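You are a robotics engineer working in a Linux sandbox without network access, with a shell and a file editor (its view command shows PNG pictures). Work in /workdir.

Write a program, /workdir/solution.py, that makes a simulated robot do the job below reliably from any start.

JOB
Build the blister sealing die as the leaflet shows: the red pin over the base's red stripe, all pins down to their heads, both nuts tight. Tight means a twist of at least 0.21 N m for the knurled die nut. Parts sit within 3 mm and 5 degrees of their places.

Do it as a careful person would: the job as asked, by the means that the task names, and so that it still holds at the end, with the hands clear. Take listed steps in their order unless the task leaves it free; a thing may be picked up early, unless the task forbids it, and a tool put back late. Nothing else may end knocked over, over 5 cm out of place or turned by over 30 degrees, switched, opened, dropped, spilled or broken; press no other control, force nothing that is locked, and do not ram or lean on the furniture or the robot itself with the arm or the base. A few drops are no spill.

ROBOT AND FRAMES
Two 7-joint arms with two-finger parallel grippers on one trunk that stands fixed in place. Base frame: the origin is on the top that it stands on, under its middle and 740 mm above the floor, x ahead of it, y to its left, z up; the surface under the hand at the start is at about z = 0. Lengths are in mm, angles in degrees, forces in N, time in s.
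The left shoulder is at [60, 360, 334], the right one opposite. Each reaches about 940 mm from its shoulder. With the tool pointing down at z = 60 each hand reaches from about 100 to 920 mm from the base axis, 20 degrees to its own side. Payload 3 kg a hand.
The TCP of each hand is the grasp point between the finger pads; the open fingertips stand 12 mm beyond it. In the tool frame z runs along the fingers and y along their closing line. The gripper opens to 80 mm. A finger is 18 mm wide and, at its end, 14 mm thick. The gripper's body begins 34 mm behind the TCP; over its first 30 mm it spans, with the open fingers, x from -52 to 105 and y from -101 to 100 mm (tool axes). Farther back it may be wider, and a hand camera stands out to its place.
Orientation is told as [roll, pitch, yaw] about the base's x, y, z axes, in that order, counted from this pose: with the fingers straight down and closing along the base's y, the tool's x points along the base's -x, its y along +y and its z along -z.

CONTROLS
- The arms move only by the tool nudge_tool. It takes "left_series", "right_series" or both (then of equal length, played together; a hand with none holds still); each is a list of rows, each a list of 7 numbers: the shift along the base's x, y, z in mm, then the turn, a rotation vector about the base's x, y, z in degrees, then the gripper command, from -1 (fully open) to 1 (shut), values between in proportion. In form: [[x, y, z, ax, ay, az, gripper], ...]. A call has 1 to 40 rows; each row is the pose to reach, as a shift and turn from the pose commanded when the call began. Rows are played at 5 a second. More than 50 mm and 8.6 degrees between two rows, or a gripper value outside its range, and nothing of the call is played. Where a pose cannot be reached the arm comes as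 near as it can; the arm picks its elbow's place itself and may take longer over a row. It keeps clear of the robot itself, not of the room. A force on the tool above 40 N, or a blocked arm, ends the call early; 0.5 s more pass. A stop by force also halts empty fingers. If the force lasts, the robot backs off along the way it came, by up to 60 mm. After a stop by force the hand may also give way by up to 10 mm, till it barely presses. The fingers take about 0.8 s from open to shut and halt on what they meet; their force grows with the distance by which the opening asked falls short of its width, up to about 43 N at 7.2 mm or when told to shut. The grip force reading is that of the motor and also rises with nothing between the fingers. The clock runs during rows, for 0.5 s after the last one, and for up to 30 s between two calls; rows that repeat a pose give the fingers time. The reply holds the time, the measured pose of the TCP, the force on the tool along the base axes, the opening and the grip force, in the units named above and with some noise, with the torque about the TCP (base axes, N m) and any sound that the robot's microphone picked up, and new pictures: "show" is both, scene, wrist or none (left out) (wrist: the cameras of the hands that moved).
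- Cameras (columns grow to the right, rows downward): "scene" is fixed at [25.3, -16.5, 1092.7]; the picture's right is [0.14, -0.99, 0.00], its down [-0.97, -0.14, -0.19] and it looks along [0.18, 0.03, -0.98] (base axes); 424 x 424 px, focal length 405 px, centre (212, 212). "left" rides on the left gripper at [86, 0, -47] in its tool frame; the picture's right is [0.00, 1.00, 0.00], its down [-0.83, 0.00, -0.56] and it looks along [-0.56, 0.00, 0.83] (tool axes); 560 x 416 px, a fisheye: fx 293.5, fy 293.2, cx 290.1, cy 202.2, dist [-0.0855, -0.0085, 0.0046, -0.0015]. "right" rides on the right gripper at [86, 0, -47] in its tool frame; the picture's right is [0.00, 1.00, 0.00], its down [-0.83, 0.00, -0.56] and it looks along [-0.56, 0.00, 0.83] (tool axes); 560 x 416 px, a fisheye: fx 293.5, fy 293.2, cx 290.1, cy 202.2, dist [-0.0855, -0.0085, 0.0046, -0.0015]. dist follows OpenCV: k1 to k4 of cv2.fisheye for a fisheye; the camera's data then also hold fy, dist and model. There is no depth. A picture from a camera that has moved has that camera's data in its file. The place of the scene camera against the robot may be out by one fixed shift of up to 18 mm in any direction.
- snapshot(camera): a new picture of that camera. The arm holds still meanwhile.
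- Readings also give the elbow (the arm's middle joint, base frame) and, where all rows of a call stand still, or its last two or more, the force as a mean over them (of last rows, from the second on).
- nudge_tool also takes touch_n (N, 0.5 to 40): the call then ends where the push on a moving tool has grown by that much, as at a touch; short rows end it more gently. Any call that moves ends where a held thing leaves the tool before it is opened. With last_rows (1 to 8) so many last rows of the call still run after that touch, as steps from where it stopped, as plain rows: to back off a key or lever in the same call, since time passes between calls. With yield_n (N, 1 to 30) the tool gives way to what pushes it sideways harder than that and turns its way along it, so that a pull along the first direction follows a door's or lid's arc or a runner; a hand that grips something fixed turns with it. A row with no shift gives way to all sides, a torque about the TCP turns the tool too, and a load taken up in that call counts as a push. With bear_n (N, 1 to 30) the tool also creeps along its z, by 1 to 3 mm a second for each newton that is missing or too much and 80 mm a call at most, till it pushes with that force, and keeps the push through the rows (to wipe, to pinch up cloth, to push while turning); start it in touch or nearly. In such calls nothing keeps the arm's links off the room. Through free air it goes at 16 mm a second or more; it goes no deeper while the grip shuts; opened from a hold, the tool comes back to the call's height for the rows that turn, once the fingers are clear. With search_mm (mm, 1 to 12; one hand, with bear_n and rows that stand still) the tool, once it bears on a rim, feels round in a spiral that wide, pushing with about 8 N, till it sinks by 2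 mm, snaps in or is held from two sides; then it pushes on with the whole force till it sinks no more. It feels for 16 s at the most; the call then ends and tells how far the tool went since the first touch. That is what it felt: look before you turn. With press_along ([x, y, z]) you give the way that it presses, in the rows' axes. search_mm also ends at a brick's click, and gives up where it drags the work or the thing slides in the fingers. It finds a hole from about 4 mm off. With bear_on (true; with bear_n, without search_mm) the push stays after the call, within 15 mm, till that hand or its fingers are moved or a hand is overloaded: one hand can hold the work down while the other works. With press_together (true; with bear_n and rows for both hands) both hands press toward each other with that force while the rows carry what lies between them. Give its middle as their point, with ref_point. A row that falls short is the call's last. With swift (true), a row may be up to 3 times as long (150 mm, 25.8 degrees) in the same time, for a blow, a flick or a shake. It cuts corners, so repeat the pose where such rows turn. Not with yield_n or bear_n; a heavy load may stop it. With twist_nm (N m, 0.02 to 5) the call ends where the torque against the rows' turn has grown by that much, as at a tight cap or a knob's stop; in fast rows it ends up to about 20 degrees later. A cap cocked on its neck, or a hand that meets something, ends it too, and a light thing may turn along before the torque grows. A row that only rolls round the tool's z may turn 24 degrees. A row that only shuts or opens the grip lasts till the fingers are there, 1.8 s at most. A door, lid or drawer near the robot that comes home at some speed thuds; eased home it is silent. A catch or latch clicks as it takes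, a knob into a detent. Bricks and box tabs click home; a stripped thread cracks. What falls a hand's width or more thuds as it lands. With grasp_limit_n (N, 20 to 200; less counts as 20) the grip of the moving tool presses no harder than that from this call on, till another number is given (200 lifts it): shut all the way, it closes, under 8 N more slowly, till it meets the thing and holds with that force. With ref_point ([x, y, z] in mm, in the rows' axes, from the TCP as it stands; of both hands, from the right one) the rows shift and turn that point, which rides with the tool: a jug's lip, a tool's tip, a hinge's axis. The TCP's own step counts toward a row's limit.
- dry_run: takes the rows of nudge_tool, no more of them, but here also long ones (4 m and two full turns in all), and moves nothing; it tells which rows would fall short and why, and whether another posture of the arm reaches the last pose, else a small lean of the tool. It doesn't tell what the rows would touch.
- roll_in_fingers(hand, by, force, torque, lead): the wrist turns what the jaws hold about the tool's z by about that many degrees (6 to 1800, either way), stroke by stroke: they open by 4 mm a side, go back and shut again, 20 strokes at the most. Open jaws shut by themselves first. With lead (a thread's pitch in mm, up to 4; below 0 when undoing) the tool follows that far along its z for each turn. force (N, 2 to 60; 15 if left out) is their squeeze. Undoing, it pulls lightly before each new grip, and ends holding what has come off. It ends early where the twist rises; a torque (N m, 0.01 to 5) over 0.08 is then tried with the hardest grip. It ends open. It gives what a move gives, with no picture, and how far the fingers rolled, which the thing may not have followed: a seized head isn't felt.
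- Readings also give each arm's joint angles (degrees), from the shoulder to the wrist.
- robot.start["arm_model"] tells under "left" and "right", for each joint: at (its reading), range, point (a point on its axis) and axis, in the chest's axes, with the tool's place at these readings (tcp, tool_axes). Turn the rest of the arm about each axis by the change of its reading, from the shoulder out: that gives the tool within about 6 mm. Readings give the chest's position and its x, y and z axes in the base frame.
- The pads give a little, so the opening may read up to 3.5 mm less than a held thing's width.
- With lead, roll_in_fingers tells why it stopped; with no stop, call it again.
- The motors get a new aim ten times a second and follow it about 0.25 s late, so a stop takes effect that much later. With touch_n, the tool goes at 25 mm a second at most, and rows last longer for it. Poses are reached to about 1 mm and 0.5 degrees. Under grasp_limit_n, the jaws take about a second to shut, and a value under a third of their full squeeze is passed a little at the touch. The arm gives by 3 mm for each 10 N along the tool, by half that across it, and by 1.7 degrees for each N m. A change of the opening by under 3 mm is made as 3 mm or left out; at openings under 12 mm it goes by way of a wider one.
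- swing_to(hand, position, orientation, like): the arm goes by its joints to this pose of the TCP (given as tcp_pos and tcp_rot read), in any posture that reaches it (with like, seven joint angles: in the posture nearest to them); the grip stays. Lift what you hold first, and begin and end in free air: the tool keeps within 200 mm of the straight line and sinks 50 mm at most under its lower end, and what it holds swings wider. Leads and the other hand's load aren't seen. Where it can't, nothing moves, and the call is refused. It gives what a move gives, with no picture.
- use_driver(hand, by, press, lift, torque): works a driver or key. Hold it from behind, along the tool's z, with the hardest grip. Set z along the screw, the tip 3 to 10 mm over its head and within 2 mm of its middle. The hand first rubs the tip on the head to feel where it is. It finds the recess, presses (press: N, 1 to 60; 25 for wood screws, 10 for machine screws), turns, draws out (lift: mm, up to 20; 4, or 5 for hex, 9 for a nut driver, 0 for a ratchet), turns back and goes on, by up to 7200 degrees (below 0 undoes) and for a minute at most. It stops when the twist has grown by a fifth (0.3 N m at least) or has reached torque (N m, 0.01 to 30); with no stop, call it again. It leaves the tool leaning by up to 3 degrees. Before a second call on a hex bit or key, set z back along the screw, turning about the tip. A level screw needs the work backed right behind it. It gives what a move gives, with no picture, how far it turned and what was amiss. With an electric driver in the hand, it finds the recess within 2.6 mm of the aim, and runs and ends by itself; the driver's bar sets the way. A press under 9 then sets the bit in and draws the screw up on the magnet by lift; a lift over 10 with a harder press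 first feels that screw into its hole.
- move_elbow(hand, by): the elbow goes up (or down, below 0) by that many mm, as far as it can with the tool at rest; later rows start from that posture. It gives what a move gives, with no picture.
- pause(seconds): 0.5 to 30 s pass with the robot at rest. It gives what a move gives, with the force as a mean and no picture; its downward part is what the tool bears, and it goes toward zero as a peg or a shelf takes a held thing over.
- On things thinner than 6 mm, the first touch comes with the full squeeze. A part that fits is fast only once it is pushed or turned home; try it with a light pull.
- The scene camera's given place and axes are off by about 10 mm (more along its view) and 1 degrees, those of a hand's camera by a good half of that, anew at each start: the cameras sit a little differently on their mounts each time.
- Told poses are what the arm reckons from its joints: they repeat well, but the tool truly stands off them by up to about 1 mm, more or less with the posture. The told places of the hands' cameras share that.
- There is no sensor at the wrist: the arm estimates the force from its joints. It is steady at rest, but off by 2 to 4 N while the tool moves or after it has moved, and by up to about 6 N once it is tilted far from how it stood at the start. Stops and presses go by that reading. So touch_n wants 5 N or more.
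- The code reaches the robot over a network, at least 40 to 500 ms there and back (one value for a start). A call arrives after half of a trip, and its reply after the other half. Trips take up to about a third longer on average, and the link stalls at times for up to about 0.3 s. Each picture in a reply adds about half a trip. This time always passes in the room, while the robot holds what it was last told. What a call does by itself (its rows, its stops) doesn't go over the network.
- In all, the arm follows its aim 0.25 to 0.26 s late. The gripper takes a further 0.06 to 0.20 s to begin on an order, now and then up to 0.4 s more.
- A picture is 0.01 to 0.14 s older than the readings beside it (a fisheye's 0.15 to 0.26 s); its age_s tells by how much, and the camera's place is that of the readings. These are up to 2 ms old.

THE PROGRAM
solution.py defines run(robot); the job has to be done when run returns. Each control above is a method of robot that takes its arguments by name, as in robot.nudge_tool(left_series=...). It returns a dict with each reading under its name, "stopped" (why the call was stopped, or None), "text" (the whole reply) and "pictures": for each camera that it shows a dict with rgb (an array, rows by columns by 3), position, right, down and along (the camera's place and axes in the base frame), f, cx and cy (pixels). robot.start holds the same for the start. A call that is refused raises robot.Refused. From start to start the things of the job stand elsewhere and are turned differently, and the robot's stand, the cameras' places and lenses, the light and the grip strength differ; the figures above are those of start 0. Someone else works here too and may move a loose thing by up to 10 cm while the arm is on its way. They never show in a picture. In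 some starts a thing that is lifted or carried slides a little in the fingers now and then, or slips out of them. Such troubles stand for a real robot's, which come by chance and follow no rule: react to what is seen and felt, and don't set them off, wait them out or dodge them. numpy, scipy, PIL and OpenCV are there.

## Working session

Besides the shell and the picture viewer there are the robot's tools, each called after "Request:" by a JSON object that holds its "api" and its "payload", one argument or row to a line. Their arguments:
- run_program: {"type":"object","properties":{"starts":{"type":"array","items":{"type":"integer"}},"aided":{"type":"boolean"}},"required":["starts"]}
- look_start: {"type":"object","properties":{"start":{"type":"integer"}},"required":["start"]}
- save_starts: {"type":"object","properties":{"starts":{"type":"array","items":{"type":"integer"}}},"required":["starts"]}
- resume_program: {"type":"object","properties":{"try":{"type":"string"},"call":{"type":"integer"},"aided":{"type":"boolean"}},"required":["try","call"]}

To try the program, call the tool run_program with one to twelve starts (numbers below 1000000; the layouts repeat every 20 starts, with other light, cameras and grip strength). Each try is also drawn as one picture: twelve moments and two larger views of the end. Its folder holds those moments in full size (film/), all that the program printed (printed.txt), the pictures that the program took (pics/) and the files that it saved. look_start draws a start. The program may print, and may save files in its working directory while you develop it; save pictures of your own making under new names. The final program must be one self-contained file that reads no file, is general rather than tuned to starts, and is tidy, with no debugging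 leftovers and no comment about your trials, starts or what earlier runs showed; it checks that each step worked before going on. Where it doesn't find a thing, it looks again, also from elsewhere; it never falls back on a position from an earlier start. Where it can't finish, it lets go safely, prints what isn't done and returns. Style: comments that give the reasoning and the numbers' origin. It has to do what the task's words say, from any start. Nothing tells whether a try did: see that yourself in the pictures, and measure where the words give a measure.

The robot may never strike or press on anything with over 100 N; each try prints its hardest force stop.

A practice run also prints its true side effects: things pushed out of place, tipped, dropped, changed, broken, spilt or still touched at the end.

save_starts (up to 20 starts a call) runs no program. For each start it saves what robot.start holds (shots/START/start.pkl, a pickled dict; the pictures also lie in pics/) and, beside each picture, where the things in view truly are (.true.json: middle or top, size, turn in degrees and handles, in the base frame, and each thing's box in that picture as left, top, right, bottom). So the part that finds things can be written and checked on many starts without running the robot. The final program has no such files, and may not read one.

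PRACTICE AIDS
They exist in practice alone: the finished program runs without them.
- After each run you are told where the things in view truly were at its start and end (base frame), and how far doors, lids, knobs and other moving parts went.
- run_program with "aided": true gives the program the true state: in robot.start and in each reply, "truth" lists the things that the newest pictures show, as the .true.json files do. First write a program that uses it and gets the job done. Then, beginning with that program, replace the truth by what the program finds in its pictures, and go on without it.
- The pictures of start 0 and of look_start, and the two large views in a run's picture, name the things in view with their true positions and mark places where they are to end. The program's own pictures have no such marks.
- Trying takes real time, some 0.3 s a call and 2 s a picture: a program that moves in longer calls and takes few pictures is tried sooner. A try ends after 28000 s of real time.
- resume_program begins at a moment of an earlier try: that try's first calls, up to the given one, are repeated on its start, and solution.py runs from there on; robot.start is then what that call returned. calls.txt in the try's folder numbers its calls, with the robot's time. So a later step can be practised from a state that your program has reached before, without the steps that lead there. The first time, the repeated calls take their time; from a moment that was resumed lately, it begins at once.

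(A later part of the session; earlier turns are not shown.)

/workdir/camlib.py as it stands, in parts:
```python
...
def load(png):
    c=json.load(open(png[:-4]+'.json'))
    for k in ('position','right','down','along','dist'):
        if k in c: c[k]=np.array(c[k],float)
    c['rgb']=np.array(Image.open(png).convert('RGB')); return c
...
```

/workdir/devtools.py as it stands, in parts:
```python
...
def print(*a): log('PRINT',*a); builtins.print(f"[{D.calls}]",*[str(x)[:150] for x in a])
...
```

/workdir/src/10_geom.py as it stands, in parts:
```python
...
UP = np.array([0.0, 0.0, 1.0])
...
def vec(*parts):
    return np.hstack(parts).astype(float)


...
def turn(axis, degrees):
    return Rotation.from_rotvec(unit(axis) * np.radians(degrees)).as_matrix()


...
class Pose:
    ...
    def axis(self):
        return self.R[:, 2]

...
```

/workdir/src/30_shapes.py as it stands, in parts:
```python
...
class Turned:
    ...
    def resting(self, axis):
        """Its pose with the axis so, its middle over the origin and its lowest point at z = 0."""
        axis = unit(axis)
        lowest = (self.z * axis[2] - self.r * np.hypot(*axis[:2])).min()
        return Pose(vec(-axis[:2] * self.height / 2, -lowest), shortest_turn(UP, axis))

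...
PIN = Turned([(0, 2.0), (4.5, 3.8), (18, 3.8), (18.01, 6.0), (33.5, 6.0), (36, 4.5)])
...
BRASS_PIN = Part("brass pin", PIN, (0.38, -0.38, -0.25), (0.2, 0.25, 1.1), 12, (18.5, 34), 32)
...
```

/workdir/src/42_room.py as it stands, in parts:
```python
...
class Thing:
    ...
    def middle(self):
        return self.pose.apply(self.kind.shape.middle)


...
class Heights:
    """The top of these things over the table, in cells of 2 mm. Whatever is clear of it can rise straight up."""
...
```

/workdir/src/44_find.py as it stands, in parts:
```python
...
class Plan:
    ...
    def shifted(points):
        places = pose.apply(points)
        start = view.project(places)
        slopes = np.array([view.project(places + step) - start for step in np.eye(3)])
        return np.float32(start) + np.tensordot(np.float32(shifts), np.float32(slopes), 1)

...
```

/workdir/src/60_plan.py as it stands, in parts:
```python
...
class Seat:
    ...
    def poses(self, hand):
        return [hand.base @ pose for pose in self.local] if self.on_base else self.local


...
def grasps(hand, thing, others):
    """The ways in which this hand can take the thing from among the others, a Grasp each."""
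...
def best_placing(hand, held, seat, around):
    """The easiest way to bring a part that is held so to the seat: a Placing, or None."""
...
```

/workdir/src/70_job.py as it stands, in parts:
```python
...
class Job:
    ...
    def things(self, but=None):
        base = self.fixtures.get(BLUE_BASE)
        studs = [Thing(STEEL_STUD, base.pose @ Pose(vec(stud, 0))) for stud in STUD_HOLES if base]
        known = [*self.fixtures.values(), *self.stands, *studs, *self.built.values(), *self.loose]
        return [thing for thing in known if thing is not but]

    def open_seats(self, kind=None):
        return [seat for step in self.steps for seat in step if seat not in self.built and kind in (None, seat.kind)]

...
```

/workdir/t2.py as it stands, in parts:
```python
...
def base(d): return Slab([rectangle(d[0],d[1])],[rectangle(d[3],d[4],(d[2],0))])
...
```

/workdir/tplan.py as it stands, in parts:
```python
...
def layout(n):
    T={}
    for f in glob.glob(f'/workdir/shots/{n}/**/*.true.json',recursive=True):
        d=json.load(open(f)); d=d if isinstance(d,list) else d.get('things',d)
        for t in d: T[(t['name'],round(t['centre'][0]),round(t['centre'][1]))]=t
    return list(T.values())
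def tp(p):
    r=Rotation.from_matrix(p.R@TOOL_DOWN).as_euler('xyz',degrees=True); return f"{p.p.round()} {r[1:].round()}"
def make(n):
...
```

View /workdir/runs/014_start0/film.png

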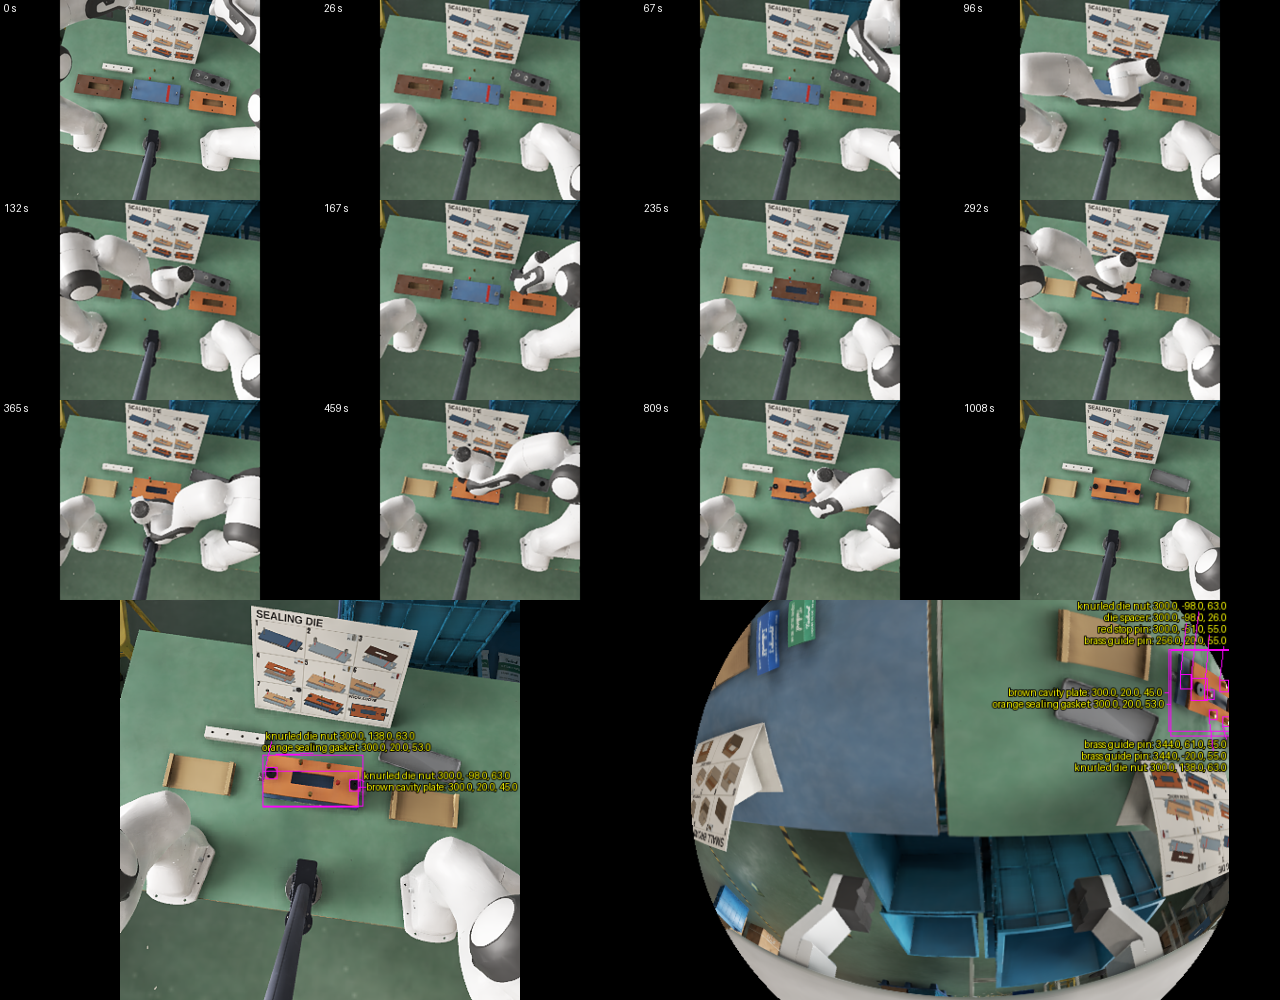

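```bash
cd /workdir && sed -n '256,347p' runs/014_start0/log.txt | cut -c1-235 | sed 's/stopped in row/row/; s/the force on the tool//; s/ stops so far.*//'
```

```text
[301 448s]      nudge r 1  [ 415.5 -307.3   65.3] [ 0.2  0.  30.2] F [-0.5  0.   0. ] Tz 0.26 w 42.2 q7 -11 ez 635  
[302 449s]      nudge r 1  [ 414.4 -307.4   52.7] [ 0.1  0.1 30.2] F [-0.6  1.  -0.1] Tz 0.13 w 42.2 q7 -5 ez 628  
[303 451s]      nudge r 8 {'touch_n': 7} [ 415.3 -307.9   20.7] [ 0.2  0.  30.2] F [1.9 1.  0.7] Tz 0.28 w 42.2 q7 2 ez 607  
[304 452s]      nudge r 1  [ 415.3 -307.9   20.7] [ 0.2  0.  30.2] F [2.  1.  0.9] Tz 0.28 w 29.3 q7 2 ez 607  
[305 454s]      nudge r 3  [ 414.9 -307.6   40.7] [ 0.2  0.  30.2] F [-0.1  0.7 -1.2] Tz 0.22 w 29.3 q7 -2 ez 620  
[306 455s]      nudge r 2  [ 414.1 -308.    81.2] [ 0.2  0.1 30.1] F [ 0.1  0.3 -2.5] Tz 0.09 w 29.3 q7 -16 ez 644  
[307 459s]      nudge r 20  [346.9  83.1 114.6] [  0.    0.  160.6] F [ 1.9  0.5 -0.9] Tz 0.21 w 29.3 q7 -76 ez 583  
[308 461s]      nudge r 3  [298.8 139.  107.3] [  -0.1    0.2 -179.4] F [-0.1  0.2 -0.8] Tz 0.19 w 29.3 q7 -86 ez 560  
[309 461s]      nudge r 1  [299.  139.  102.5] [  -0.2    0.1 -179.4] F [ 1.1  0.3 -0.9] Tz 0.3 w 29.3 q7 -86 ez 557  
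[311 462s] fit_held nut 0.75 change [-0.8  0.5  0. ] 0.1deg; world [298.7 138.4  86.5] tilt 0.3 yaw 150.4 truth [299. 139.  94.] tilt 0 yaw 50.0 ERR [-0.3 -0.6  0.5] cpu 0.1
[312 464s]      nudge r 1  [300.2 139.2  94.4] [  -0.2    0.1 -179.4] F [ 0.7 -0.1  0.2] Tz 0.35 w 29.3 q7 -85 ez 552  
[313 465s]      nudge r 2  [299.6 140.   87.9] [  -0.2    0.1 -179.4] F [ 1.1  1.2 -1.3] Tz 0.3 w 29.3 q7 -84 ez 549  
[314 467s]      nudge r 8 {'touch_n': 6} [299.5 139.5  81.3] [  -0.1    0.1 -179.4] F [ 0.3 -0.9  0. ] Tz 0.29 w 29.3 q7 -84 ez 545 STOP row 7 (right hand):  changed by as much as was asked; the comma 
[315 471s]      nudge r 20 {'bear_n': 3} [299.7 137.5  78.9] [-0.2  0.  30.3] F [ 4.  -3.2  3.3] Tz 0.23 w 28.9 q7 49 ez 579  
[316 473s]      nudge r 6 {'touch_n': 7} [299.7 137.5  78.9] [-0.2  0.  30.2] F [2.1 0.2 0.8] Tz 0.2 w 28.9 q7 49 ez 579 STOP row 5 (right hand):  changed by as much as was asked; the comma 
[316 473s] lower nut ok=True over seat [ 0.7 -0.8 -0.6] cpu 0.0
[317 474s]      nudge r 1  [298.7 138.4  78.5] [-0.2  0.  30.2] F [1.8 0.6 0.8] Tz 0.14 w 41.8 q7 49 ez 578  
[318 475s]      nudge r 3  [299.2 138.   98.4] [-0.2  0.  30.2] F [ 1.  0. -1.] Tz 0.18 w 41.8 q7 48 ez 588  
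[319 476s]      nudge r 1  [299.2 138.4 124.6] [ 0.1  0.2 30.3] F [ 0.5  1.4 -0.3] Tz 0.08 w 41.8 q7 45 ez 600  
[321 477s] fit_seated nut n=1 0.92 off [ 0.4 -0.8  7.2] tilt 0.0 truth [300. 138.  70.] tilt 0 yaw -96.0 ERR [-0.4  0.1  0.4] cpu 0.0
[322 482s]      nudge r 18  [298.4 139.7 125.4] [  0.3   0.4 109.4] F [ 1.  -0.4 -0.8] Tz 0.14 w 41.8 q7 -27 ez 592  
[324 483s] fit_seated nut n=1 0.48 off [ 0.1 -0.6  6.6] tilt 0.0 truth [300. 138.  70.] tilt 0 yaw -96.0 ERR [-0.8  0.2 -0.1] cpu 0.1
[325 484s]      nudge r 2  [298.5 139.8 100.9] [  0.3   0.3 109.3] F [ 0.1  0.7 -0.1] Tz 0.15 w 41.8 q7 -24 ez 580  
[326 486s]      nudge r 6 {'touch_n': 7} [299.  139.9  79.1] [  0.3   0.3 109.3] F [-0.1  1.4 -0.6] Tz 0.23 w 41.8 q7 -23 ez 568  
[327 554s]      roll_ r 0 {'by': 1800, 'force': 15, 'torque': 0.3, 'lead': 1.25} [299.9 137.9  76.4] [ -0.4   0.4 -71.2] F [0.8 0.9 0.3] Tz 0.05 w 44.8 q7 119 ez 576  fingers rolled: 1080.0 | strokes: 7
[328 617s]      roll_ r 0 {'by': 1800, 'force': 15, 'torque': 0.3, 'lead': 1.25} [300.2 137.8  74.6] [  0.    1.  -71.8] F [ 0.4  0.9 -0.9] Tz 0.23 w 44.8 q7 120 ez 577  fingers rolled: 900.0 | strokes: 6
[329 678s]      roll_ r 0 {'by': 1800, 'force': 15, 'torque': 0.3, 'lead': 1.25} [300.  137.7  74. ] [ 0.  -0.9 79.4] F [ 0.6  0.2 -1.3] Tz 0.1 w 44.8 q7 -14 ez 583 STOP the twist at the wrist rose to the torque asked for fingers rolle
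[330 679s]      nudge r 3  [299.9 137.2 118.7] [ 0.  -0.9 79.4] F [-0.1  0.8  0. ] Tz 0.02 w 44.8 q7 -14 ez 603  
[331 681s]      nudge r 7  [299.2 138.4 117.8] [ -0.1   0.1 109.4] F [-0.8  2.   0.1] Tz 0.28 w 41.8 q7 -41 ez 601  
[333 682s] fit_seated nut n=1 0.45 off [ 0.2 -0.6 -0.3] tilt 0.0 truth [300. 138.  63.] tilt 0 yaw 49.0 ERR [-0.7  0.3 -0.1] cpu 0.0
[334 684s]      nudge r 2  [299.2 139.1  94.4] [ -0.1   0.1 109.3] F [ 1.3  1.2 -0.7] Tz 0.22 w 41.8 q7 -40 ez 591  
[335 686s]      nudge r 6 {'touch_n': 7} [299.3 138.5  72.7] [ -0.1   0.1 109.2] F [ 1.9  1.2 -1. ] Tz 0.29 w 41.8 q7 -39 ez 581  
[336 687s]      nudge r 1  [299.7 138.7  72.8] [ -0.1   0.1 109.2] F [ 3.7  2.3 -0.5] Tz 0.16 w 28.5 q7 -39 ez 580  
[337 688s]      nudge r 20 {'twist_nm': 0.4} [299.7 138.9  72.8] [ -0.1   0.1 107.7] F [1.3 1.1 0.5] Tz -0.04 w 28.5 q7 -38 ez 580 STOP row 3 (right hand): the torque grew by the amount asked; the commanded pose is now t 
[338 689s]      nudge r 1  [299.5 138.9  72.7] [ -0.1   0.1 108. ] F [0.5 0.8 0.9] Tz 0.19 w 42.6 q7 -38 ez 580  
[339 690s]      nudge r 3  [299.5 139.3  93.1] [ -0.1   0.  108. ] F [ 1.4  1.2 -0.6] Tz 0.13 w 42.6 q7 -38 ez 590  
[340 691s]      nudge r 1  [299.4 139.1 118. ] [ -0.1   0.  107.9] F [ 0.8  0.2 -0.1] Tz 0.02 w 42.6 q7 -39 ez 601  
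[341 691s] plan nut at [ 405.  -361.6    4.3] tilt 0.0 yaw 0.0 -> right cost 0.1+0.3 grasp [ 405.  -361.6   20.3] rpy [ 0.  0. 30.] place [300.2 -97.1  79.3] rpy [  0.    0.  165.3] short 0.0  cpu 0.8
[342 697s]      nudge r 20  [ 439.6 -260.7  131.6] [-0.1 -0.3 48.5] F [ 0.6  2.3 -2. ] Tz 0.14 w 42.6 q7 -33 ez 653  
[343 699s]      nudge r 6  [ 404.4 -361.3  134.7] [ 0.  -0.2 30.1] F [ 1.   1.9 -0.5] Tz 0.14 w 42.6 q7 -24 ez 659  
[346 701s]      nudge r 3  [ 404.7 -361.5   65.3] [ 0.  -0.1 30.1] F [0.5 0.7 0. ] Tz 0.11 w 42.6 q7 -40 ez 639  
[348 702s] fit_turned nut 0.88 [ 404.5 -362.     4.5] tilt 0.0 yaw 0.0 truth [ 405. -362.   12.] tilt 0 yaw -101.0 ERR [-0.5  0.   0.5] cpu 0.4
[349 702s] plan nut at [ 404.5 -362.     4.5] tilt 0.0 yaw 0.0 -> right cost -0.5+0.3 grasp [ 404.5 -362.    20.5] rpy [ 0.  0. 30.] place [300.2 -97.1  79.3] rpy [  0.    0.  165.3] short 0.0  cpu 0.9
[350 704s]      nudge r 1  [ 404.6 -361.5   65.4] [ 0.  -0.1 30.1] F [ 0.7  1.  -0.1] Tz 0.09 w 42.6 q7 -40 ez 639  
[351 705s]      nudge r 1  [ 404.3 -361.6   52.8] [ 0.  -0.1 30.1] F [ 0.4  0.2 -0.3] Tz 0.1 w 42.6 q7 -44 ez 632  
[352 708s]      nudge r 8 {'touch_n': 7} [ 404.2 -361.7   20.7] [ 0.  -0.1 30.1] F [ 0.4 -0.2 -0.1] Tz 0.15 w 42.6 q7 -50 ez 610  
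[353 709s]      nudge r 1  [ 404.2 -361.6   20.8] [ 0.  -0.1 30.1] F [ 0.3 -0.1 -0.3] Tz 0.14 w 29.3 q7 -50 ez 610  
[354 710s]      nudge r 3  [ 403.7 -361.6   40. ] [ 0.  -0.1 30.1] F [ 1.4  0.3 -2.3] Tz 0.11 w 29.3 q7 -47 ez 624  
[355 712s]      nudge r 2  [ 404.3 -361.7   81.1] [ 0.  -0.1 30.1] F [ 0.1  1.4 -0.3] Tz 0.09 w 29.3 q7 -34 ez 646  
[356 716s]      nudge r 20  [299.9 -96.6 111. ] [ -0.2  -0.3 165.7] F [ 0.3  1.7 -0.8] Tz 0.2 w 29.3 q7 -120 ez 654  
[357 717s]      nudge r 1  [299.9 -97.7 102.3] [ -0.2  -0.2 165.5] F [ 1.2  1.1 -1. ] Tz 0.26 w 29.3 q7 -119 ez 652  
[359 718s] fit_held nut 0.80 change [-0.6  0.1 -0.5] 0.1deg; world [299.1 -97.3  86.6] tilt 0.3 yaw 135.5 truth [300. -97.  94.] tilt 0 yaw 35.0 ERR [-0.9 -0.3  0.6] cpu 0.1
[360 719s]      nudge r 1  [300.5 -96.9  93.8] [ -0.2  -0.2 165.5] F [ 1.6 -0.4 -0.4] Tz 0.32 w 29.3 q7 -118 ez 649  
[361 720s]      nudge r 2  [300.4 -96.6  87.4] [ -0.2  -0.2 165.6] F [1.1 0.1 0.3] Tz 0.3 w 29.3 q7 -118 ez 647  
[362 722s]      nudge r 8 {'touch_n': 6} [300.2 -98.7  79.4] [  0.1  -0.3 165.6] F [ 1.9  0.1 -4.1] Tz 0.28 w 28.9 q7 -117 ez 644 STOP row 7 (right hand):  passed its limit at 40 N (the readings are stop
[363 727s]      nudge r 20 {'bear_n': 3} [299.4 -98.6  78.9] [ 0.2 -0.5 15.3] F [3.5 0.2 1.9] Tz 0.08 w 28.9 q7 31 ez 644 
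[364 728s]      nudge r 6 {'touch_n': 7} [299.5 -98.6  78.9] [ 0.1 -0.5 15.2] F [ 1.1  0.8 -0.9] Tz 0.1 w 28.9 q7 31 ez 644 STOP row 5 (right hand):  changed by as much as was asked; the comma stops so f
[364 728s] lower nut ok=True over seat [ 0.  -1.1 -0.2] cpu 0.0
[365 729s]      nudge r 1  [298.5 -98.6  78.7] [ 0.2 -0.5 15.7] F [ 0.4  0.2 -0.4] Tz 0.1 w 41.8 q7 31 ez 644 
[366 731s]      nudge r 3  [298.5 -99.1  98.6] [ 0.2 -0.5 15.7] F [1.6 1.7 0.2] Tz 0.04 w 41.8 q7 32 ez 651 
[367 731s]      nudge r 1  [298.5 -99.6 123.6] [ 0.2 -0.5 15.7] F [ 0.4 -0.1  0.4] Tz 0.16 w 41.8 q7 34 ez 657 
[369 732s] fit_seated nut n=1 0.87 off [-0.2 -0.4  6.8] tilt 0.0 truth [300. -98.  70.] tilt 0 yaw -111.0 ERR [0.1 0.5 0.1] cpu 0.1
[370 737s]      nudge r 18  [299.1 -97.3 124.9] [ 0.   0.  92.9] F [-0.1  0.2 -0.5] Tz 0.13 w 41.8 q7 -43 ez 657 
[372 738s] fit_seated nut n=1 0.51 off [-0.9 -0.7  6.9] tilt 0.0 truth [300. -98.  70.] tilt 0 yaw -111.0 ERR [-0.7  0.2  0.1] cpu 0.1
[373 739s]      nudge r 2  [299.3 -97.6 100.7] [ 0.1  0.  92.8] F [ 1.   0.  -0.6] Tz 0.17 w 41.8 q7 -45 ez 651 
[374 741s]      nudge r 6 {'touch_n': 7} [299.7 -97.9  78.9] [ 0.   0.  92.8] F [ 1.1  0.7 -0.7] Tz 0.19 w 41.8 q7 -48 ez 643 
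[375 808s]      roll_ r 0 {'by': 1800, 'force': 15, 'torque': 0.3, 'lead': 1.25} [300.4 -98.9  74.3] [ -0.2   0.2 -57.3] F [ 0.  -0.3 -1.8] Tz 0.1 w 44.8 q7 104 ez 642 
[376 874s]      roll_ r 0 {'by': 1800, 'force': 15, 'torque': 0.3, 'lead': 1.25} [299.8 -98.   70.6] [  0.2   0.7 -57.7] F [ 0.6 -0.4 -0.7] Tz 0.19 w 44.8 q7 104 ez 640 
[377 962s]      roll_ r 0 {'by': 1800, 'force': 15, 'torque': 0.3, 'lead': 1.25} [300.2 -97.   72.5] [ 0.  -0.8 69.9] F [ 0.9  0.  -0.8] Tz 0.24 w 44.8 q7 -13 ez 640 STOP the twist at the wrist rose to the torque asked for
[378 964s]      nudge r 3  [300.1 -97.  117.5] [ 0.  -0.9 69.9] F [ 0.2  0.1 -0.7] Tz 0.12 w 44.8 q7 -29 ez 655 
[379 965s]      nudge r 6  [300.  -97.1 117.6] [-0.2  0.  92.8] F [-0.8  0.2 -0.8] Tz 0.17 w 41.8 q7 -50 ez 655 
[381 966s] fit_seated nut n=1 0.53 off [-1.  -0.6  0.1] tilt 0.0 truth [300. -98.  63.] tilt 0 yaw 43.0 ERR [-0.7  0.3  0.3] cpu 0.1
[382 968s]      nudge r 2  [300.3 -96.6  94.7] [-0.2  0.  92.8] F [ 1.6  0.5 -0.9] Tz 0.36 w 41.8 q7 -44 ez 649 
[383 970s]      nudge r 6 {'touch_n': 7} [300.1 -97.2  72.5] [-0.2  0.  92.8] F [ 0.7  0.1 -0.4] Tz 0.27 w 41.8 q7 -35 ez 640 
[384 971s]      nudge r 1  [299.7 -97.3  72.4] [-0.1  0.1 92.9] F [ 1.4 -0.7  0.8] Tz 0.32 w 29.3 q7 -35 ez 640 
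[385 972s]      nudge r 20 {'twist_nm': 0.4} [299.7 -97.3  72.3] [-0.1  0.1 92.3] F [0.7 0.2 0.2] Tz -0.1 w 29.3 q7 -35 ez 640 STOP row 2 (right hand): the torque grew by the amount asked; the commanded pose is now t stops s
[386 973s]      nudge r 1  [299.7 -97.3  72.3] [-0.1  0.1 92.3] F [ 1.2  0.6 -0.2] Tz 0.13 w 42.2 q7 -35 ez 640 
[387 974s]      nudge r 3  [299.9 -97.   92. ] [-0.1  0.1 92.3] F [ 1.8  1.2 -0.3] Tz -0.03 w 42.2 q7 -43 ez 648 
[388 975s]      nudge r 1  [299.6 -97.3 117.8] [-0.1  0.1 92.3] F [ 2.  -0.1 -0.9] Tz 0.06 w 42.2 q7 -50 ez 655 
[389 980s]      nudge r 20  [350.7  21.  169.8] [ 0.1 25.2  0.1] F [ 0.2 -1.6 -1. ] Tz -0.06 w 80.2 q7 38 ez 625 
[392 985s]      nudge r 14  [302.   17.7 189.7] [  0.    9.9 -54.9] F [ 0.6  0.6 -1.1] Tz 0.12 w 80.2 q7 93 ez 655 
[395 989s]      nudge r 12  [302.1  20.9 129.2] [0.  0.1 0. ] F [ 1.3 -0.5 -0.3] Tz 0.23 w 80.2 q7 64 ez 639 
[398 994s]      nudge r 13  [302.3  24.1 190.4] [ 0.2 10.  55.3] F [ 1.4 -0.1 -0.2] Tz 0.01 w 80.2 q7 3 ez 648 
[401 997s]      nudge r 8  [297.   51.9 219.8] [ 0.  20.1 95.2] F [ 1.4 -0.1 -1.2] Tz 0.09 w 80.2 q7 -21 ez 639 
[403 998s] fit_seated brass pin n=5 0.53 off [-0.  -0.4  0.2] tilt 0.0 truth [344. -20.  55.] tilt 0 yaw -45.0 ERR [-0.1  0.6  0.5] cpu 0.3
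[403 998s] fit_seated brass pin n=5 0.52 off [-0.2 -0.2  0.1] tilt 0.0 truth [344.  61.  55.] tilt 0 yaw -125.0 ERR [-0.7 -0.1  0.4] cpu 0.1
[403 998s] fit_seated brass pin n=5 0.66 off [ 0.1 -0.4 -0.3] tilt 0.0 truth [256.  20.  55.] tilt 0 yaw 67.0 ERR [-0.2  0.3 -0.1] cpu 0.1
[403 998s] fit_seated red pin n=5 0.75 off [ 0.2 -1.1  0.4] tilt 0.0 truth [300. -51.  55.] tilt 0 yaw 51.0 ERR [0.2 0.  0.7] cpu 0.1
[404 1004s]      nudge r 20  [ 470.8 -272.7  323.2] [-0.1  9.7 46. ] F [ 2.   0.9 -0.7] Tz 0.17 w 80.2 q7 -34 ez 659 
[405 1008s]      nudge r 19  [ 369.9 -560.1  419.7] [-0.1  0.1  0.2] F [ 1.6 -1.1 -0.5] Tz 0.18 w 80.2 q7 -30 ez 640 
[405 1008s] PRINT The die is built and both nuts are tight.
[405 1008s] END cpu 45 MB 191
```

```bash
cd /workdir && ls runs runs/011_start0 runs/012_start0; tail -60 runs/012_start0/printed.txt | cut -c1-220; python - <<'E'
import pickle
f=open('runs/014_start0/views.pkl','rb')
while True:
    try: d=pickle.load(f)
    except EOFError: break
    if d['call']>320: print(d['call'],[(t['centre'],t['yaw']) for t in d['truth'] if 'nut' in t['name']])
print([t for t in d['truth'] if 'nut' in t['name']])
E
```

```text
runs:
002_start1
003_start0
004_start0
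005_start0
006_start0
007_start0
007_start2
008_start1
008_start10
008_start12
008_start13
008_start4
008_start7
009_start0
010_start0
011_start0
012_start0
013_start8
014_start0

runs/011_start0:
calls.txt
data.pkl
film
film.png
log.txt
pics
printed.txt
solution.py

runs/012_start0:
calls.txt
data.pkl
film
film.png
log.txt
pics
printed.txt
solution.py
321 [([300.0, 138.0, 70.0], -96.0), ([405.0, -362.0, 12.0], -101.0)]
324 [([300.0, 138.0, 70.0], -96.0), ([405.0, -362.0, 12.0], -101.0)]
333 [([300.0, 138.0, 63.0], 49.0), ([405.0, -362.0, 12.0], -101.0)]
345 [([300.0, 138.0, 63.0], 48.0), ([405.0, -362.0, 12.0], -101.0)]
348 [([300.0, 138.0, 63.0], 48.0), ([405.0, -362.0, 12.0], -101.0)]
359 [([300.0, 138.0, 63.0], 48.0), ([300.0, -97.0, 94.0], 35.0)]
369 [([300.0, 138.0, 63.0], 48.0), ([300.0, -98.0, 70.0], -111.0)]
372 [([300.0, 138.0, 63.0], 48.0), ([300.0, -98.0, 70.0], -111.0)]
381 [([300.0, 138.0, 63.0], 48.0), ([300.0, -98.0, 63.0], 43.0)]
391 [([300.0, 138.0, 63.0], 48.0), ([300.0, -98.0, 63.0], 43.0)]
394 [([300.0, 138.0, 63.0], 48.0), ([300.0, -98.0, 63.0], 43.0)]
397 [([300.0, 138.0, 63.0], 48.0), ([300.0, -98.0, 63.0], 43.0)]
400 [([300.0, 138.0, 63.0], 48.0), ([300.0, -98.0, 63.0], 43.0)]
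403 [([300.0, 138.0, 63.0], 48.0), ([300.0, -98.0, 63.0], 43.0)]
[{'name': 'knurled die nut', 'centre': [300.0, 138.0, 63.0], 'size': [29.0, 29.0, 16.0], 'yaw': 48.0, 'tilt': 0, 'foot_top_z': [55.0, 71.0]}, {'name': 'knurled die nut', 'centre': [300.0, -98.0, 63.0], 'size': [29.0, 29.0, 16.0], 'yaw': 43.0, 'tilt': 0, 'foot_top_z': [55.0, 71.0]}]
```

```bash
cd /workdir && cut -c1-210 runs/012_start0/log.txt | tail -70; tail -30 runs/012_start0/solution.py
```

```text
[(63.0, -146.0)]
[587.3] shut right [299.6 138.7  72.3] [0.0, 0.2, 109.7] F [ 4.7  3.7 -0.1] T [-0.11, 0.24, 0.24] w 29.3 q7 -69.3  
2 yaw 111.6 Tz 0.1 w 29.3  
2 yaw 113.6 Tz 0.35 w 29.3 [(63.0, -146.0)] 
2 yaw 115.5 Tz 0.27 w 28.9  
2 yaw 117.8 Tz 0.37 w 28.9 [(63.0, -146.0)] 
2 yaw 119.8 Tz 0.35 w 28.9  
2 yaw 121.9 Tz 0.23 w 28.5 [(63.0, -146.0)] 
2 yaw 123.5 Tz 0.15 w 28.5  
2 yaw 125.3 Tz 0.05 w 28.5 [(63.0, -145.0)] 
15 yaw 140.5 Tz 0.32 w 28.5 [(63.0, -130.0)] 
-8 yaw 132.9 Tz 0.28 w 28.5 [(63.0, -137.0)] 
-8 yaw 125.1 Tz 0.37 w 28.5 [(63.0, -144.0)] 
-1.5 yaw 123.7 Tz 0.47 w 28.5  
-1.5 yaw 122.1 Tz 0.6 w 28.5 [(63.0, -146.0)] 
-1.5 yaw 120.8 Tz 0.5 w 28.5  
-1.5 yaw 119.2 Tz 0.62 w 28.5 [(63.0, -148.0)] 
-1.5 yaw 117.8 Tz 0.63 w 28.5  
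-1.5 yaw 116.3 Tz 0.63 w 28.5 [(63.0, -150.0)] 
-1.5 yaw 114.8 Tz 0.31 w 28.9  
-1.5 yaw 113.2 Tz 0.21 w 28.9 [(63.0, -151.0)] 
-1.5 yaw 111.7 Tz 0.25 w 28.9  
-1.5 yaw 110.2 Tz 0.24 w 28.9 [(63.0, -151.0)] 
-1.5 yaw 108.6 Tz 0.25 w 29.3  
-1.5 yaw 107.1 Tz 0.42 w 29.3 [(63.0, -152.0)] 
-1.5 yaw 105.7 Tz 0.32 w 29.3  
-1.5 yaw 104.3 Tz 0.4 w 29.3 [(63.0, -152.0)] 
-1.5 yaw 102.4 Tz 0.28 w 29.3  
-1.5 yaw 101.0 Tz 0.35 w 29.3 [(63.0, -152.0)] 
-1.5 yaw 99.4 Tz 0.28 w 29.3  
-1.5 yaw 97.8 Tz 0.24 w 29.3 [(63.0, -152.0)] 
-1.5 yaw 96.4 Tz 0.1 w 28.9  
-1.5 yaw 94.6 Tz 0.12 w 28.9 [(63.0, -152.0)] 
-1.5 yaw 93.3 Tz 0.22 w 28.9  
-1.5 yaw 91.6 Tz -0.08 w 28.5 [(63.0, -152.0)] 
[675.8] open right [299.2 138.2  72.2] [0.1, 0.4, 91.7] F [ 1.1  0.8 -0.4] T [-0.12, -0.03, 0.14] w 41.4 q7 -56.2  
[(63.0, -152.0)]
np.set_printoptions(suppress=True,linewidth=200,precision=2)
def log(*a): builtins.print(*a,file=LOG,flush=True)
def rep(h,tag=''):
    r=h.reply; s=h.side
    log(f"[{r['time']:.1f}] {tag} {s}",h.pose.p,r[s+'_tcp_rot'],'F',h.force,'T',r[s+'_ft_torque'],'w',h.opening,'q7',h.wrist_angle,'STOP' if r['stopped'] else '',r['stopped'] or '')
def truths(r,name): return [t for t in r['truth'] if name in t['name']]
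SHOTS=[]
def shot(h,tag):
    h.rest(); r=h.robot.snapshot(camera=h.side); pic=r['pictures'][h.side]
    SHOTS.append(dict(tag=tag,hand=h.side,pic=pic,pos=h.pose.p,rot=h.reply[h.side+'_tcp_rot'],width=h.opening,truth=r.get('truth',[]),mount=h.mount_error))
    v=View(pic,h.pose,h.opening,h.mount_error); v.truth=r.get('truth',[]); return v
def dump(): pickle.dump(SHOTS,open('data.pkl','wb'))
def extra(r): return ' | '.join(l for l in r['text'].split('\n') if not l.startswith(('left_','right_','chest','time')))[:600]
import time
def run(robot):
    try: main(robot)
    finally: dump()
def main(robot):
    h=Hand(robot,'right'); h.grip=1
    def tr(n='nut'):
        v=shot(h,n); return [(t['centre'][2],t['yaw']) for t in v.truth if n in t['name'] and t['centre'][1]>0]
    h.set_opening(42); h.move(h.aim.raised(50))
    P=Pose([299.9,138,72],tool(110)); h.move(P.raised(50)); log(tr()); h.move(P,step=5,touch_n=8); h.set_opening(0); h.rest(); rep(h,'shut')
    def step(d,look=True):
        h.move(Pose(h.aim.p,turn(UP,d)@h.aim.R)); h.rest(); r=h.reply
        log(d,'yaw',r['right_tcp_rot'][2],'Tz',r['right_ft_torque'][2],'w',h.opening,tr() if look else '',extra(r)[60:])
    for i in range(8): step(2,i%2)
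    step(15); step(-8); step(-8)
    for i in range(22): step(-1.5,i%2)
    h.set_opening(42); h.rest(); rep(h,'open'); log(tr())
```

```bash
cd /workdir && cat dev.py | head -30; cat > tl.py <<'E'
from tplan import *
n=int(sys.argv[1]); j=make(n)
for s in sum(j.steps[:3],[]):
    th=next(t for t in j.loose if t.kind is s.kind); j.loose.remove(th); th.pose=s.poses(j.hands[0])[0]; j.built[s]=th
th=next(t for t in j.loose if t.kind is BRASS_PIN); print(th.pose.p,th.pose.axis,j.hands[0].base.p)
others=j.things(but=th); around=Heights(others)
for az in range(0,360,45):
    th.pose=PIN.resting(turn(UP,az)[:,0]).shifted(vec(th.middle[:2],0))
    G=[g for h in j.hands for g in grasps(h,th,others)]
    print('az',az,len(G))
    for g in G:
        if g.held.axis[2]<-0.55:
            P=[best_placing(g.hand,g.held,s,around) for s in j.open_seats(BRASS_PIN)]
            print('  ',g.hand.side[0],round(g.cost,1),tp(g.pose),g.held.axis.round(2),g.held.p.round(),[p and (round(p.cost,1),round(p.short)) for p in P])
E
python tl.py 2 | head -70; grep -h -B1 -A8 '"tilt": [1-9][0-9]' shots/*/*scene*.true.json shots/*/*/*scene*.true.json 2>/dev/null | head -5; python - <<'E'
from tplan import *
for n in range(20):
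    for t in layout(n):
        if t.get('tilt',0)>5: print(n,t)
E
```

```text
import glob,pickle,sys,time
from PIL import Image
for f in sorted(glob.glob('/workdir/src/*.py')): exec(compile(open(f).read(),f,'exec'))
np.set_printoptions(suppress=True,linewidth=200,precision=2)
DATA=sorted(glob.glob('/workdir/runs/00[78]_start*/data.pkl'),key=lambda s:int(s.split('start')[1].split('/')[0]))
def loadset(f):
    L=pickle.load(open(f,'rb'))
    for e in L: e['v']=View(e['pic'],Pose(e['pos'],tool(e['rot'][2],e['rot'][1],e['rot'][0])),e['width'],np.zeros(6))
    T={}
    for e in L:
        for t in e['truth']: T[(t['name'],round(t['centre'][0]/20),round(t['centre'][1]/20))]=t
    return L,list(T.values())
def draw(v,items,scale=2,crop=None,mask=False):
    im=v.rgb.copy()
    if mask: im[v.free==0]//=2
    im=cv2.resize(im,None,fx=scale,fy=scale,interpolation=cv2.INTER_CUBIC)
    allp=[]
    for shape,pose in items:
        p,px,n=outline_in(v,shape,pose); allp.append(px)
        for u in px: cv2.circle(im,tuple(np.int32(((u+.5)*scale-.5)*8)),8,(255,0,255),-1,cv2.LINE_AA,3)
    if crop:
        c=np.vstack(allp); c=(c.mean(0) if len(c) else np.array([280,200]))*scale
        im=cv2.getRectSubPix(im,(crop,crop),(float(int(c[0])),float(int(c[1]))))
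    return im
def grid(ims,cols,out='/workdir/v/a.png'):
    h=max(i.shape[0] for i in ims); w=max(i.shape[1] for i in ims); rows=(len(ims)+cols-1)//cols
    W=np.zeros((h*rows,w*cols,3),np.uint8)
    for k,i in enumerate(ims): W[k//cols*h:k//cols*h+i.shape[0],k%cols*w:k%cols*w+i.shape[1]]=np.clip(i,0,255)
    Image.fromarray(W).save(out)
def calset(f):
[413. 282.   6.] [ 0. -1.  0.] [250. -30.  12.]
az 0 62
az 45 52
   l 5.1 [419. 270.  17.] [40. 45.] [-0.77 -0.   -0.64] [13. -0. 26.] [(np.float64(2.7), 7), (np.float64(2.7), 7), (np.float64(3.6), 7)]
   l 6.0 [422. 273.  17.] [40. 45.] [-0.77 -0.   -0.64] [16. -0. 28.] [(np.float64(2.1), 3), (np.float64(2.0), 3), (np.float64(2.9), 3)]
   l 6.1 [416. 267.  17.] [40. 45.] [-0.77 -0.   -0.64] [10.  0. 23.] [None, None, None]
   l 6.3 [419. 270.  17.] [45. 45.] [-0.71 -0.   -0.71] [11. -0. 27.] [(np.float64(2.5), 7), (np.float64(2.4), 7), (np.float64(3.3), 7)]
   l 7.0 [422. 273.  17.] [45. 45.] [-0.71 -0.   -0.71] [13.  0. 29.] [(np.float64(1.8), 3), (np.float64(1.8), 3), (np.float64(2.6), 3)]
   l 7.4 [416. 267.  17.] [45. 45.] [-0.71 -0.   -0.71] [ 8.  0. 24.] [None, None, None]
   l 7.3 [419. 270.  17.] [50. 45.] [-0.64 -0.   -0.77] [ 8. -0. 27.] [(np.float64(2.2), 7), (np.float64(2.2), 7), (np.float64(2.9), 7)]
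   l 8.0 [422. 273.  17.] [50. 45.] [-0.64 -0.   -0.77] [11.  0. 30.] [(np.float64(1.6), 3), (np.float64(1.5), 3), (np.float64(2.3), 3)]
az 90 49
   l 4.3 [413. 272.  17.] [40. 90.] [-0.77 -0.   -0.64] [13. -0. 26.] [(np.float64(2.7), 7), (np.float64(2.7), 7), (np.float64(3.6), 7)]
   l 5.1 [413. 276.  17.] [40. 90.] [-0.77 -0.   -0.64] [16. -0. 28.] [(np.float64(2.1), 3), (np.float64(2.0), 3), (np.float64(2.9), 3)]
   l 5.3 [413. 268.  17.] [40. 90.] [-0.77 -0.   -0.64] [10. -0. 23.] [None, None, None]
   l 5.0 [413. 272.  17.] [45. 90.] [-0.71 -0.   -0.71] [11.  0. 27.] [(np.float64(2.5), 7), (np.float64(2.4), 7), (np.float64(3.3), 7)]
   l 5.6 [413. 276.  17.] [45. 90.] [-0.71 -0.   -0.71] [13.  0. 29.] [(np.float64(1.8), 3), (np.float64(1.8), 3), (np.float64(2.6), 3)]
   l 6.1 [413. 268.  17.] [45. 90.] [-0.71 -0.   -0.71] [ 8.  0. 24.] [None, None, None]
   l 5.6 [413. 272.  17.] [50. 90.] [-0.64 -0.   -0.77] [ 8.  0. 27.] [(np.float64(2.2), 7), (np.float64(2.2), 7), (np.float64(2.9), 7)]
   l 6.2 [413. 276.  17.] [50. 90.] [-0.64 -0.   -0.77] [11.  0. 30.] [(np.float64(1.6), 3), (np.float64(1.5), 3), (np.float64(2.3), 3)]
az 135 36
   r 4.3 [407. 270.  17.] [ 40. 135.] [-0.77 -0.   -0.64] [13.  0. 26.] [(np.float64(2.7), 7), (np.float64(2.9), 7), (np.float64(4.3), 7)]
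   r 5.2 [404. 273.  17.] [ 40. 135.] [-0.77 -0.   -0.64] [16.  0. 28.] [(np.float64(2.0), 3), (np.float64(2.2), 3), (np.float64(3.6), 3)]
   r 5.2 [410. 267.  17.] [ 40. 135.] [-0.77 -0.   -0.64] [10.  0. 23.] [None, None, None]
   r 5.3 [407. 270.  17.] [ 45. 135.] [-0.71 -0.   -0.71] [11.  0. 27.] [(np.float64(2.4), 7), (np.float64(2.6), 7), (np.float64(3.9), 7)]
   r 6.0 [404. 273.  17.] [ 45. 135.] [-0.71 -0.   -0.71] [13.  0. 29.] [(np.float64(1.8), 3), (np.float64(1.9), 3), (np.float64(3.2), 3)]
   r 6.4 [410. 267.  17.] [ 45. 135.] [-0.71 -0.   -0.71] [ 8.  0. 24.] [None, None, None]
   r 6.2 [407. 270.  17.] [ 50. 135.] [-0.64 -0.   -0.77] [ 8.  0. 27.] [(np.float64(2.2), 7), (np.float64(2.3), 7), (np.float64(3.5), 7)]
   r 6.9 [404. 273.  17.] [ 50. 135.] [-0.64 -0.   -0.77] [11.  0. 30.] [(np.float64(1.5), 3), (np.float64(1.7), 3), (np.float64(2.8), 3)]
az 180 70
   r 3.2 [405. 264.  17.] [  40. -180.] [-0.77 -0.   -0.64] [13.  0. 26.] [(np.float64(2.7), 7), (np.float64(2.9), 7), (np.float64(4.3), 7)]
   r 4.1 [401. 264.  17.] [  40. -180.] [-0.77 -0.   -0.64] [16.  0. 28.] [(np.float64(2.0), 3), (np.float64(2.2), 3), (np.float64(3.6), 3)]
   r 4.2 [409. 264.  17.] [  40. -180.] [-0.77 -0.   -0.64] [10.  0. 23.] [None, None, None]
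   r 3.9 [405. 264.  17.] [  45. -180.] [-0.71 -0.   -0.71] [11.  0. 27.] [(np.float64(2.4), 7), (np.float64(2.6), 7), (np.float64(3.9), 7)]
   r 4.6 [401. 264.  17.] [  45. -180.] [-0.71 -0.   -0.71] [13.  0. 29.] [(np.float64(1.8), 3), (np.float64(1.9), 3), (np.float64(3.2), 3)]
   r 5.1 [409. 264.  17.] [  45. -180.] [-0.71 -0.   -0.71] [ 8.  0. 24.] [None, None, None]
   r 4.5 [405. 264.  17.] [  50. -180.] [-0.64 -0.   -0.77] [ 8.  0. 27.] [(np.float64(2.2), 7), (np.float64(2.3), 7), (np.float64(3.5), 7)]
   r 5.2 [401. 264.  17.] [  50. -180.] [-0.64 -0.   -0.77] [11.  0. 30.] [(np.float64(1.5), 3), (np.float64(1.7), 3), (np.float64(2.8), 3)]
az 225 34
az 270 47
az 315 30
{"time_s": 0.0, "things": [{"name": "brown cavity plate", "centre": [230.0, 205.0, 21.0], "size": [270.0, 112.0, 10.0], "yaw": -90.0, "tilt": 0, "foot_top_z": [16.0, 26.0], "box": [90, 111, 154, 174]}, {"name": "orange sealing gasket", "centre": [230.0, -465.0, 19.0], "size": [270.0, 112.0, 5.0], "yaw": -90.0, "tilt": 0, "foot_top_z": [16.0, 21.0], "box": [161, 271, 277, 418]}, {"name": "brass guide pin", "centre": [313.0, -58.0, 16.0], "size": [12.0, 12.0, 36.0], "yaw": 13.0, "tilt": 37, "foot_top_z": [-3.0, 34.0], "box": [174, 185, 185, 194]}, {"name": "brass guide pin", "centre": [502.0, 119.0, 18.0], "size": [12.0, 12.0, 36.0], "yaw": -78.0, "tilt": 0, "foot_top_z": [0.0, 36.0], "box": [219, 128, 223, 140]}, {"name": "brass guide pin", "centre": [406.0, -24.0, 18.0], "size": [12.0, 12.0, 36.0], "yaw": -177.0, "tilt": 0, "foot_top_z": [0.0, 36.0], "box": [207, 165, 211, 177]}, {"name": "red stop pin", "centre": [464.0, 144.0, 18.0], "size": [12.0, 12.0, 36.0], "yaw": -153.0, "tilt": 0, "foot_top_z": [0.0, 36.0], "box": [203, 126, 207, 138]}, {"name": "die spacer", "centre": [383.0, -220.0, 18.0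], "size": [21.0, 21.0, 28.0], "yaw": -93.0, "tilt": 0, "foot_top_z": [4.0, 32.0], "box": [228, 216, 238, 231]}, {"name": "die spacer", "centre": [380.0, -270.0, 18.0], "size": [21.0, 21.0, 28.0], "yaw": -93.0, "tilt": 0, "foot_top_z": [4.0, 32.0], "box": [236, 230, 247, 246]}, {"name": "knurled die nut", "centre": [378.0, -319.0, 12.0], "size": [29.0, 29.0, 16.0], "yaw": -93.0, "tilt": 0, "foot_top_z": [4.0, 20.0], "box": [243, 249, 258, 263]}, {"name": "knurled die nut", "centre": [375.0, -374.0, 12.0], "size": [29.0, 29.0, 16.0], "yaw": -93.0, "tilt": 0, "foot_top_z": [4.0, 20.0], "box": [254, 267, 269, 282]}, {"name": "leaflet", "centre": [565.0, -182.0, 133.0], "size": [420.0, 193.0, 265.0], "yaw": -91.0, "tilt": 0, "foot_top_z": [0.0, 265.0], "box": [224, 92, 396, 270]}, {"name": "die parts tray", "centre": [379.0, -300.0, 6.0], "size": [240.0, 80.0, 12.0], "yaw": -93.0, "tilt": 0, "foot_top_z": [0.0, 12.0], "box": [212, 211, 287, 300]}]}
--
{"time_s": 0.0, "things": [{"name": "brown cavity plate", "centre": [230.0, 305.0, 21.0], "size": [270.0, 112.0, 10.0], "yaw": -90.0, "tilt": 0, "foot_top_z": [16.0, 26.0], "box": [113, 239, 172, 264]}, {"name": "orange sealing gasket", "centre": [230.0, -365.0, 19.0], "size": [270.0, 112.0, 5.0], "yaw": -90.0, "tilt": 0, "foot_top_z": [16.0, 21.0], "box": [251, 232, 307, 256]}, {"name": "brass guide pin", "centre": [402.0, 192.0, 18.0], "size": [12.0, 12.0, 36.0], "yaw": -163.0, "tilt": 0, "foot_top_z": [0.0, 36.0]}, {"name": "brass guide pin", "centre": [413.0, 264.0, 6.0], "size": [12.0, 12.0, 36.0], "yaw": -85.0, "tilt": 90, "foot_top_z": [-2.0, 15.0]}, {"name": "brass guide pin", "centre": [351.0, -56.0, 18.0], "size": [12.0, 12.0, 36.0], "yaw": 68.0, "tilt": 0, "foot_top_z": [0.0, 36.0]}, {"name": "die spacer", "centre":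 [368.0, -159.0, 18.0], "size": [21.0, 21.0, 28.0], "yaw": -93.0, "tilt": 0, "foot_top_z": [4.0, 32.0]}, {"name": "die spacer", "centre": [365.0, -209.0, 18.0], "size": [21.0, 21.0, 28.0], "yaw": -93.0, "tilt": 0, "foot_top_z": [4.0, 32.0]}, {"name": "knurled die nut", "centre": [363.0, -259.0, 12.0], "size": [29.0, 29.0, 16.0], "yaw": -93.0, "tilt": 0, "foot_top_z": [4.0, 20.0]}, {"name": "knurled die nut", "centre": [360.0, -314.0, 12.0], "size": [29.0, 29.0, 16.0], "yaw": -93.0, "tilt": 0, "foot_top_z": [4.0, 20.0]}, {"name": "leaflet", "centre": [534.0, -47.0, 133.0], "size": [420.0, 193.0, 265.0], "yaw": -92.0, "tilt": 0, "foot_top_z": [0.0, 265.0], "box": [167, 156, 256, 213]}, {"name": "die parts tray", "centre": [364.0, -239.0, 6.0], "size": [240.0, 80.0, 12.0], "yaw": -93.0, "tilt": 0, "foot_top_z": [0.0, 12.0], "box": [227, 215, 273, 229]}]}
2 {'name': 'brass guide pin', 'centre': [413.0, 264.0, 6.0], 'size': [12.0, 12.0, 36.0], 'yaw': -85.0, 'tilt': 90, 'foot_top_z': [-2.0, 15.0], 'box': [261, -53, 276, -31]}
12 {'name': 'brass guide pin', 'centre': [313.0, -58.0, 16.0], 'size': [12.0, 12.0, 36.0], 'yaw': 13.0, 'tilt': 37, 'foot_top_z': [-3.0, 34.0], 'box': [171, -62, 201, -37]}
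```

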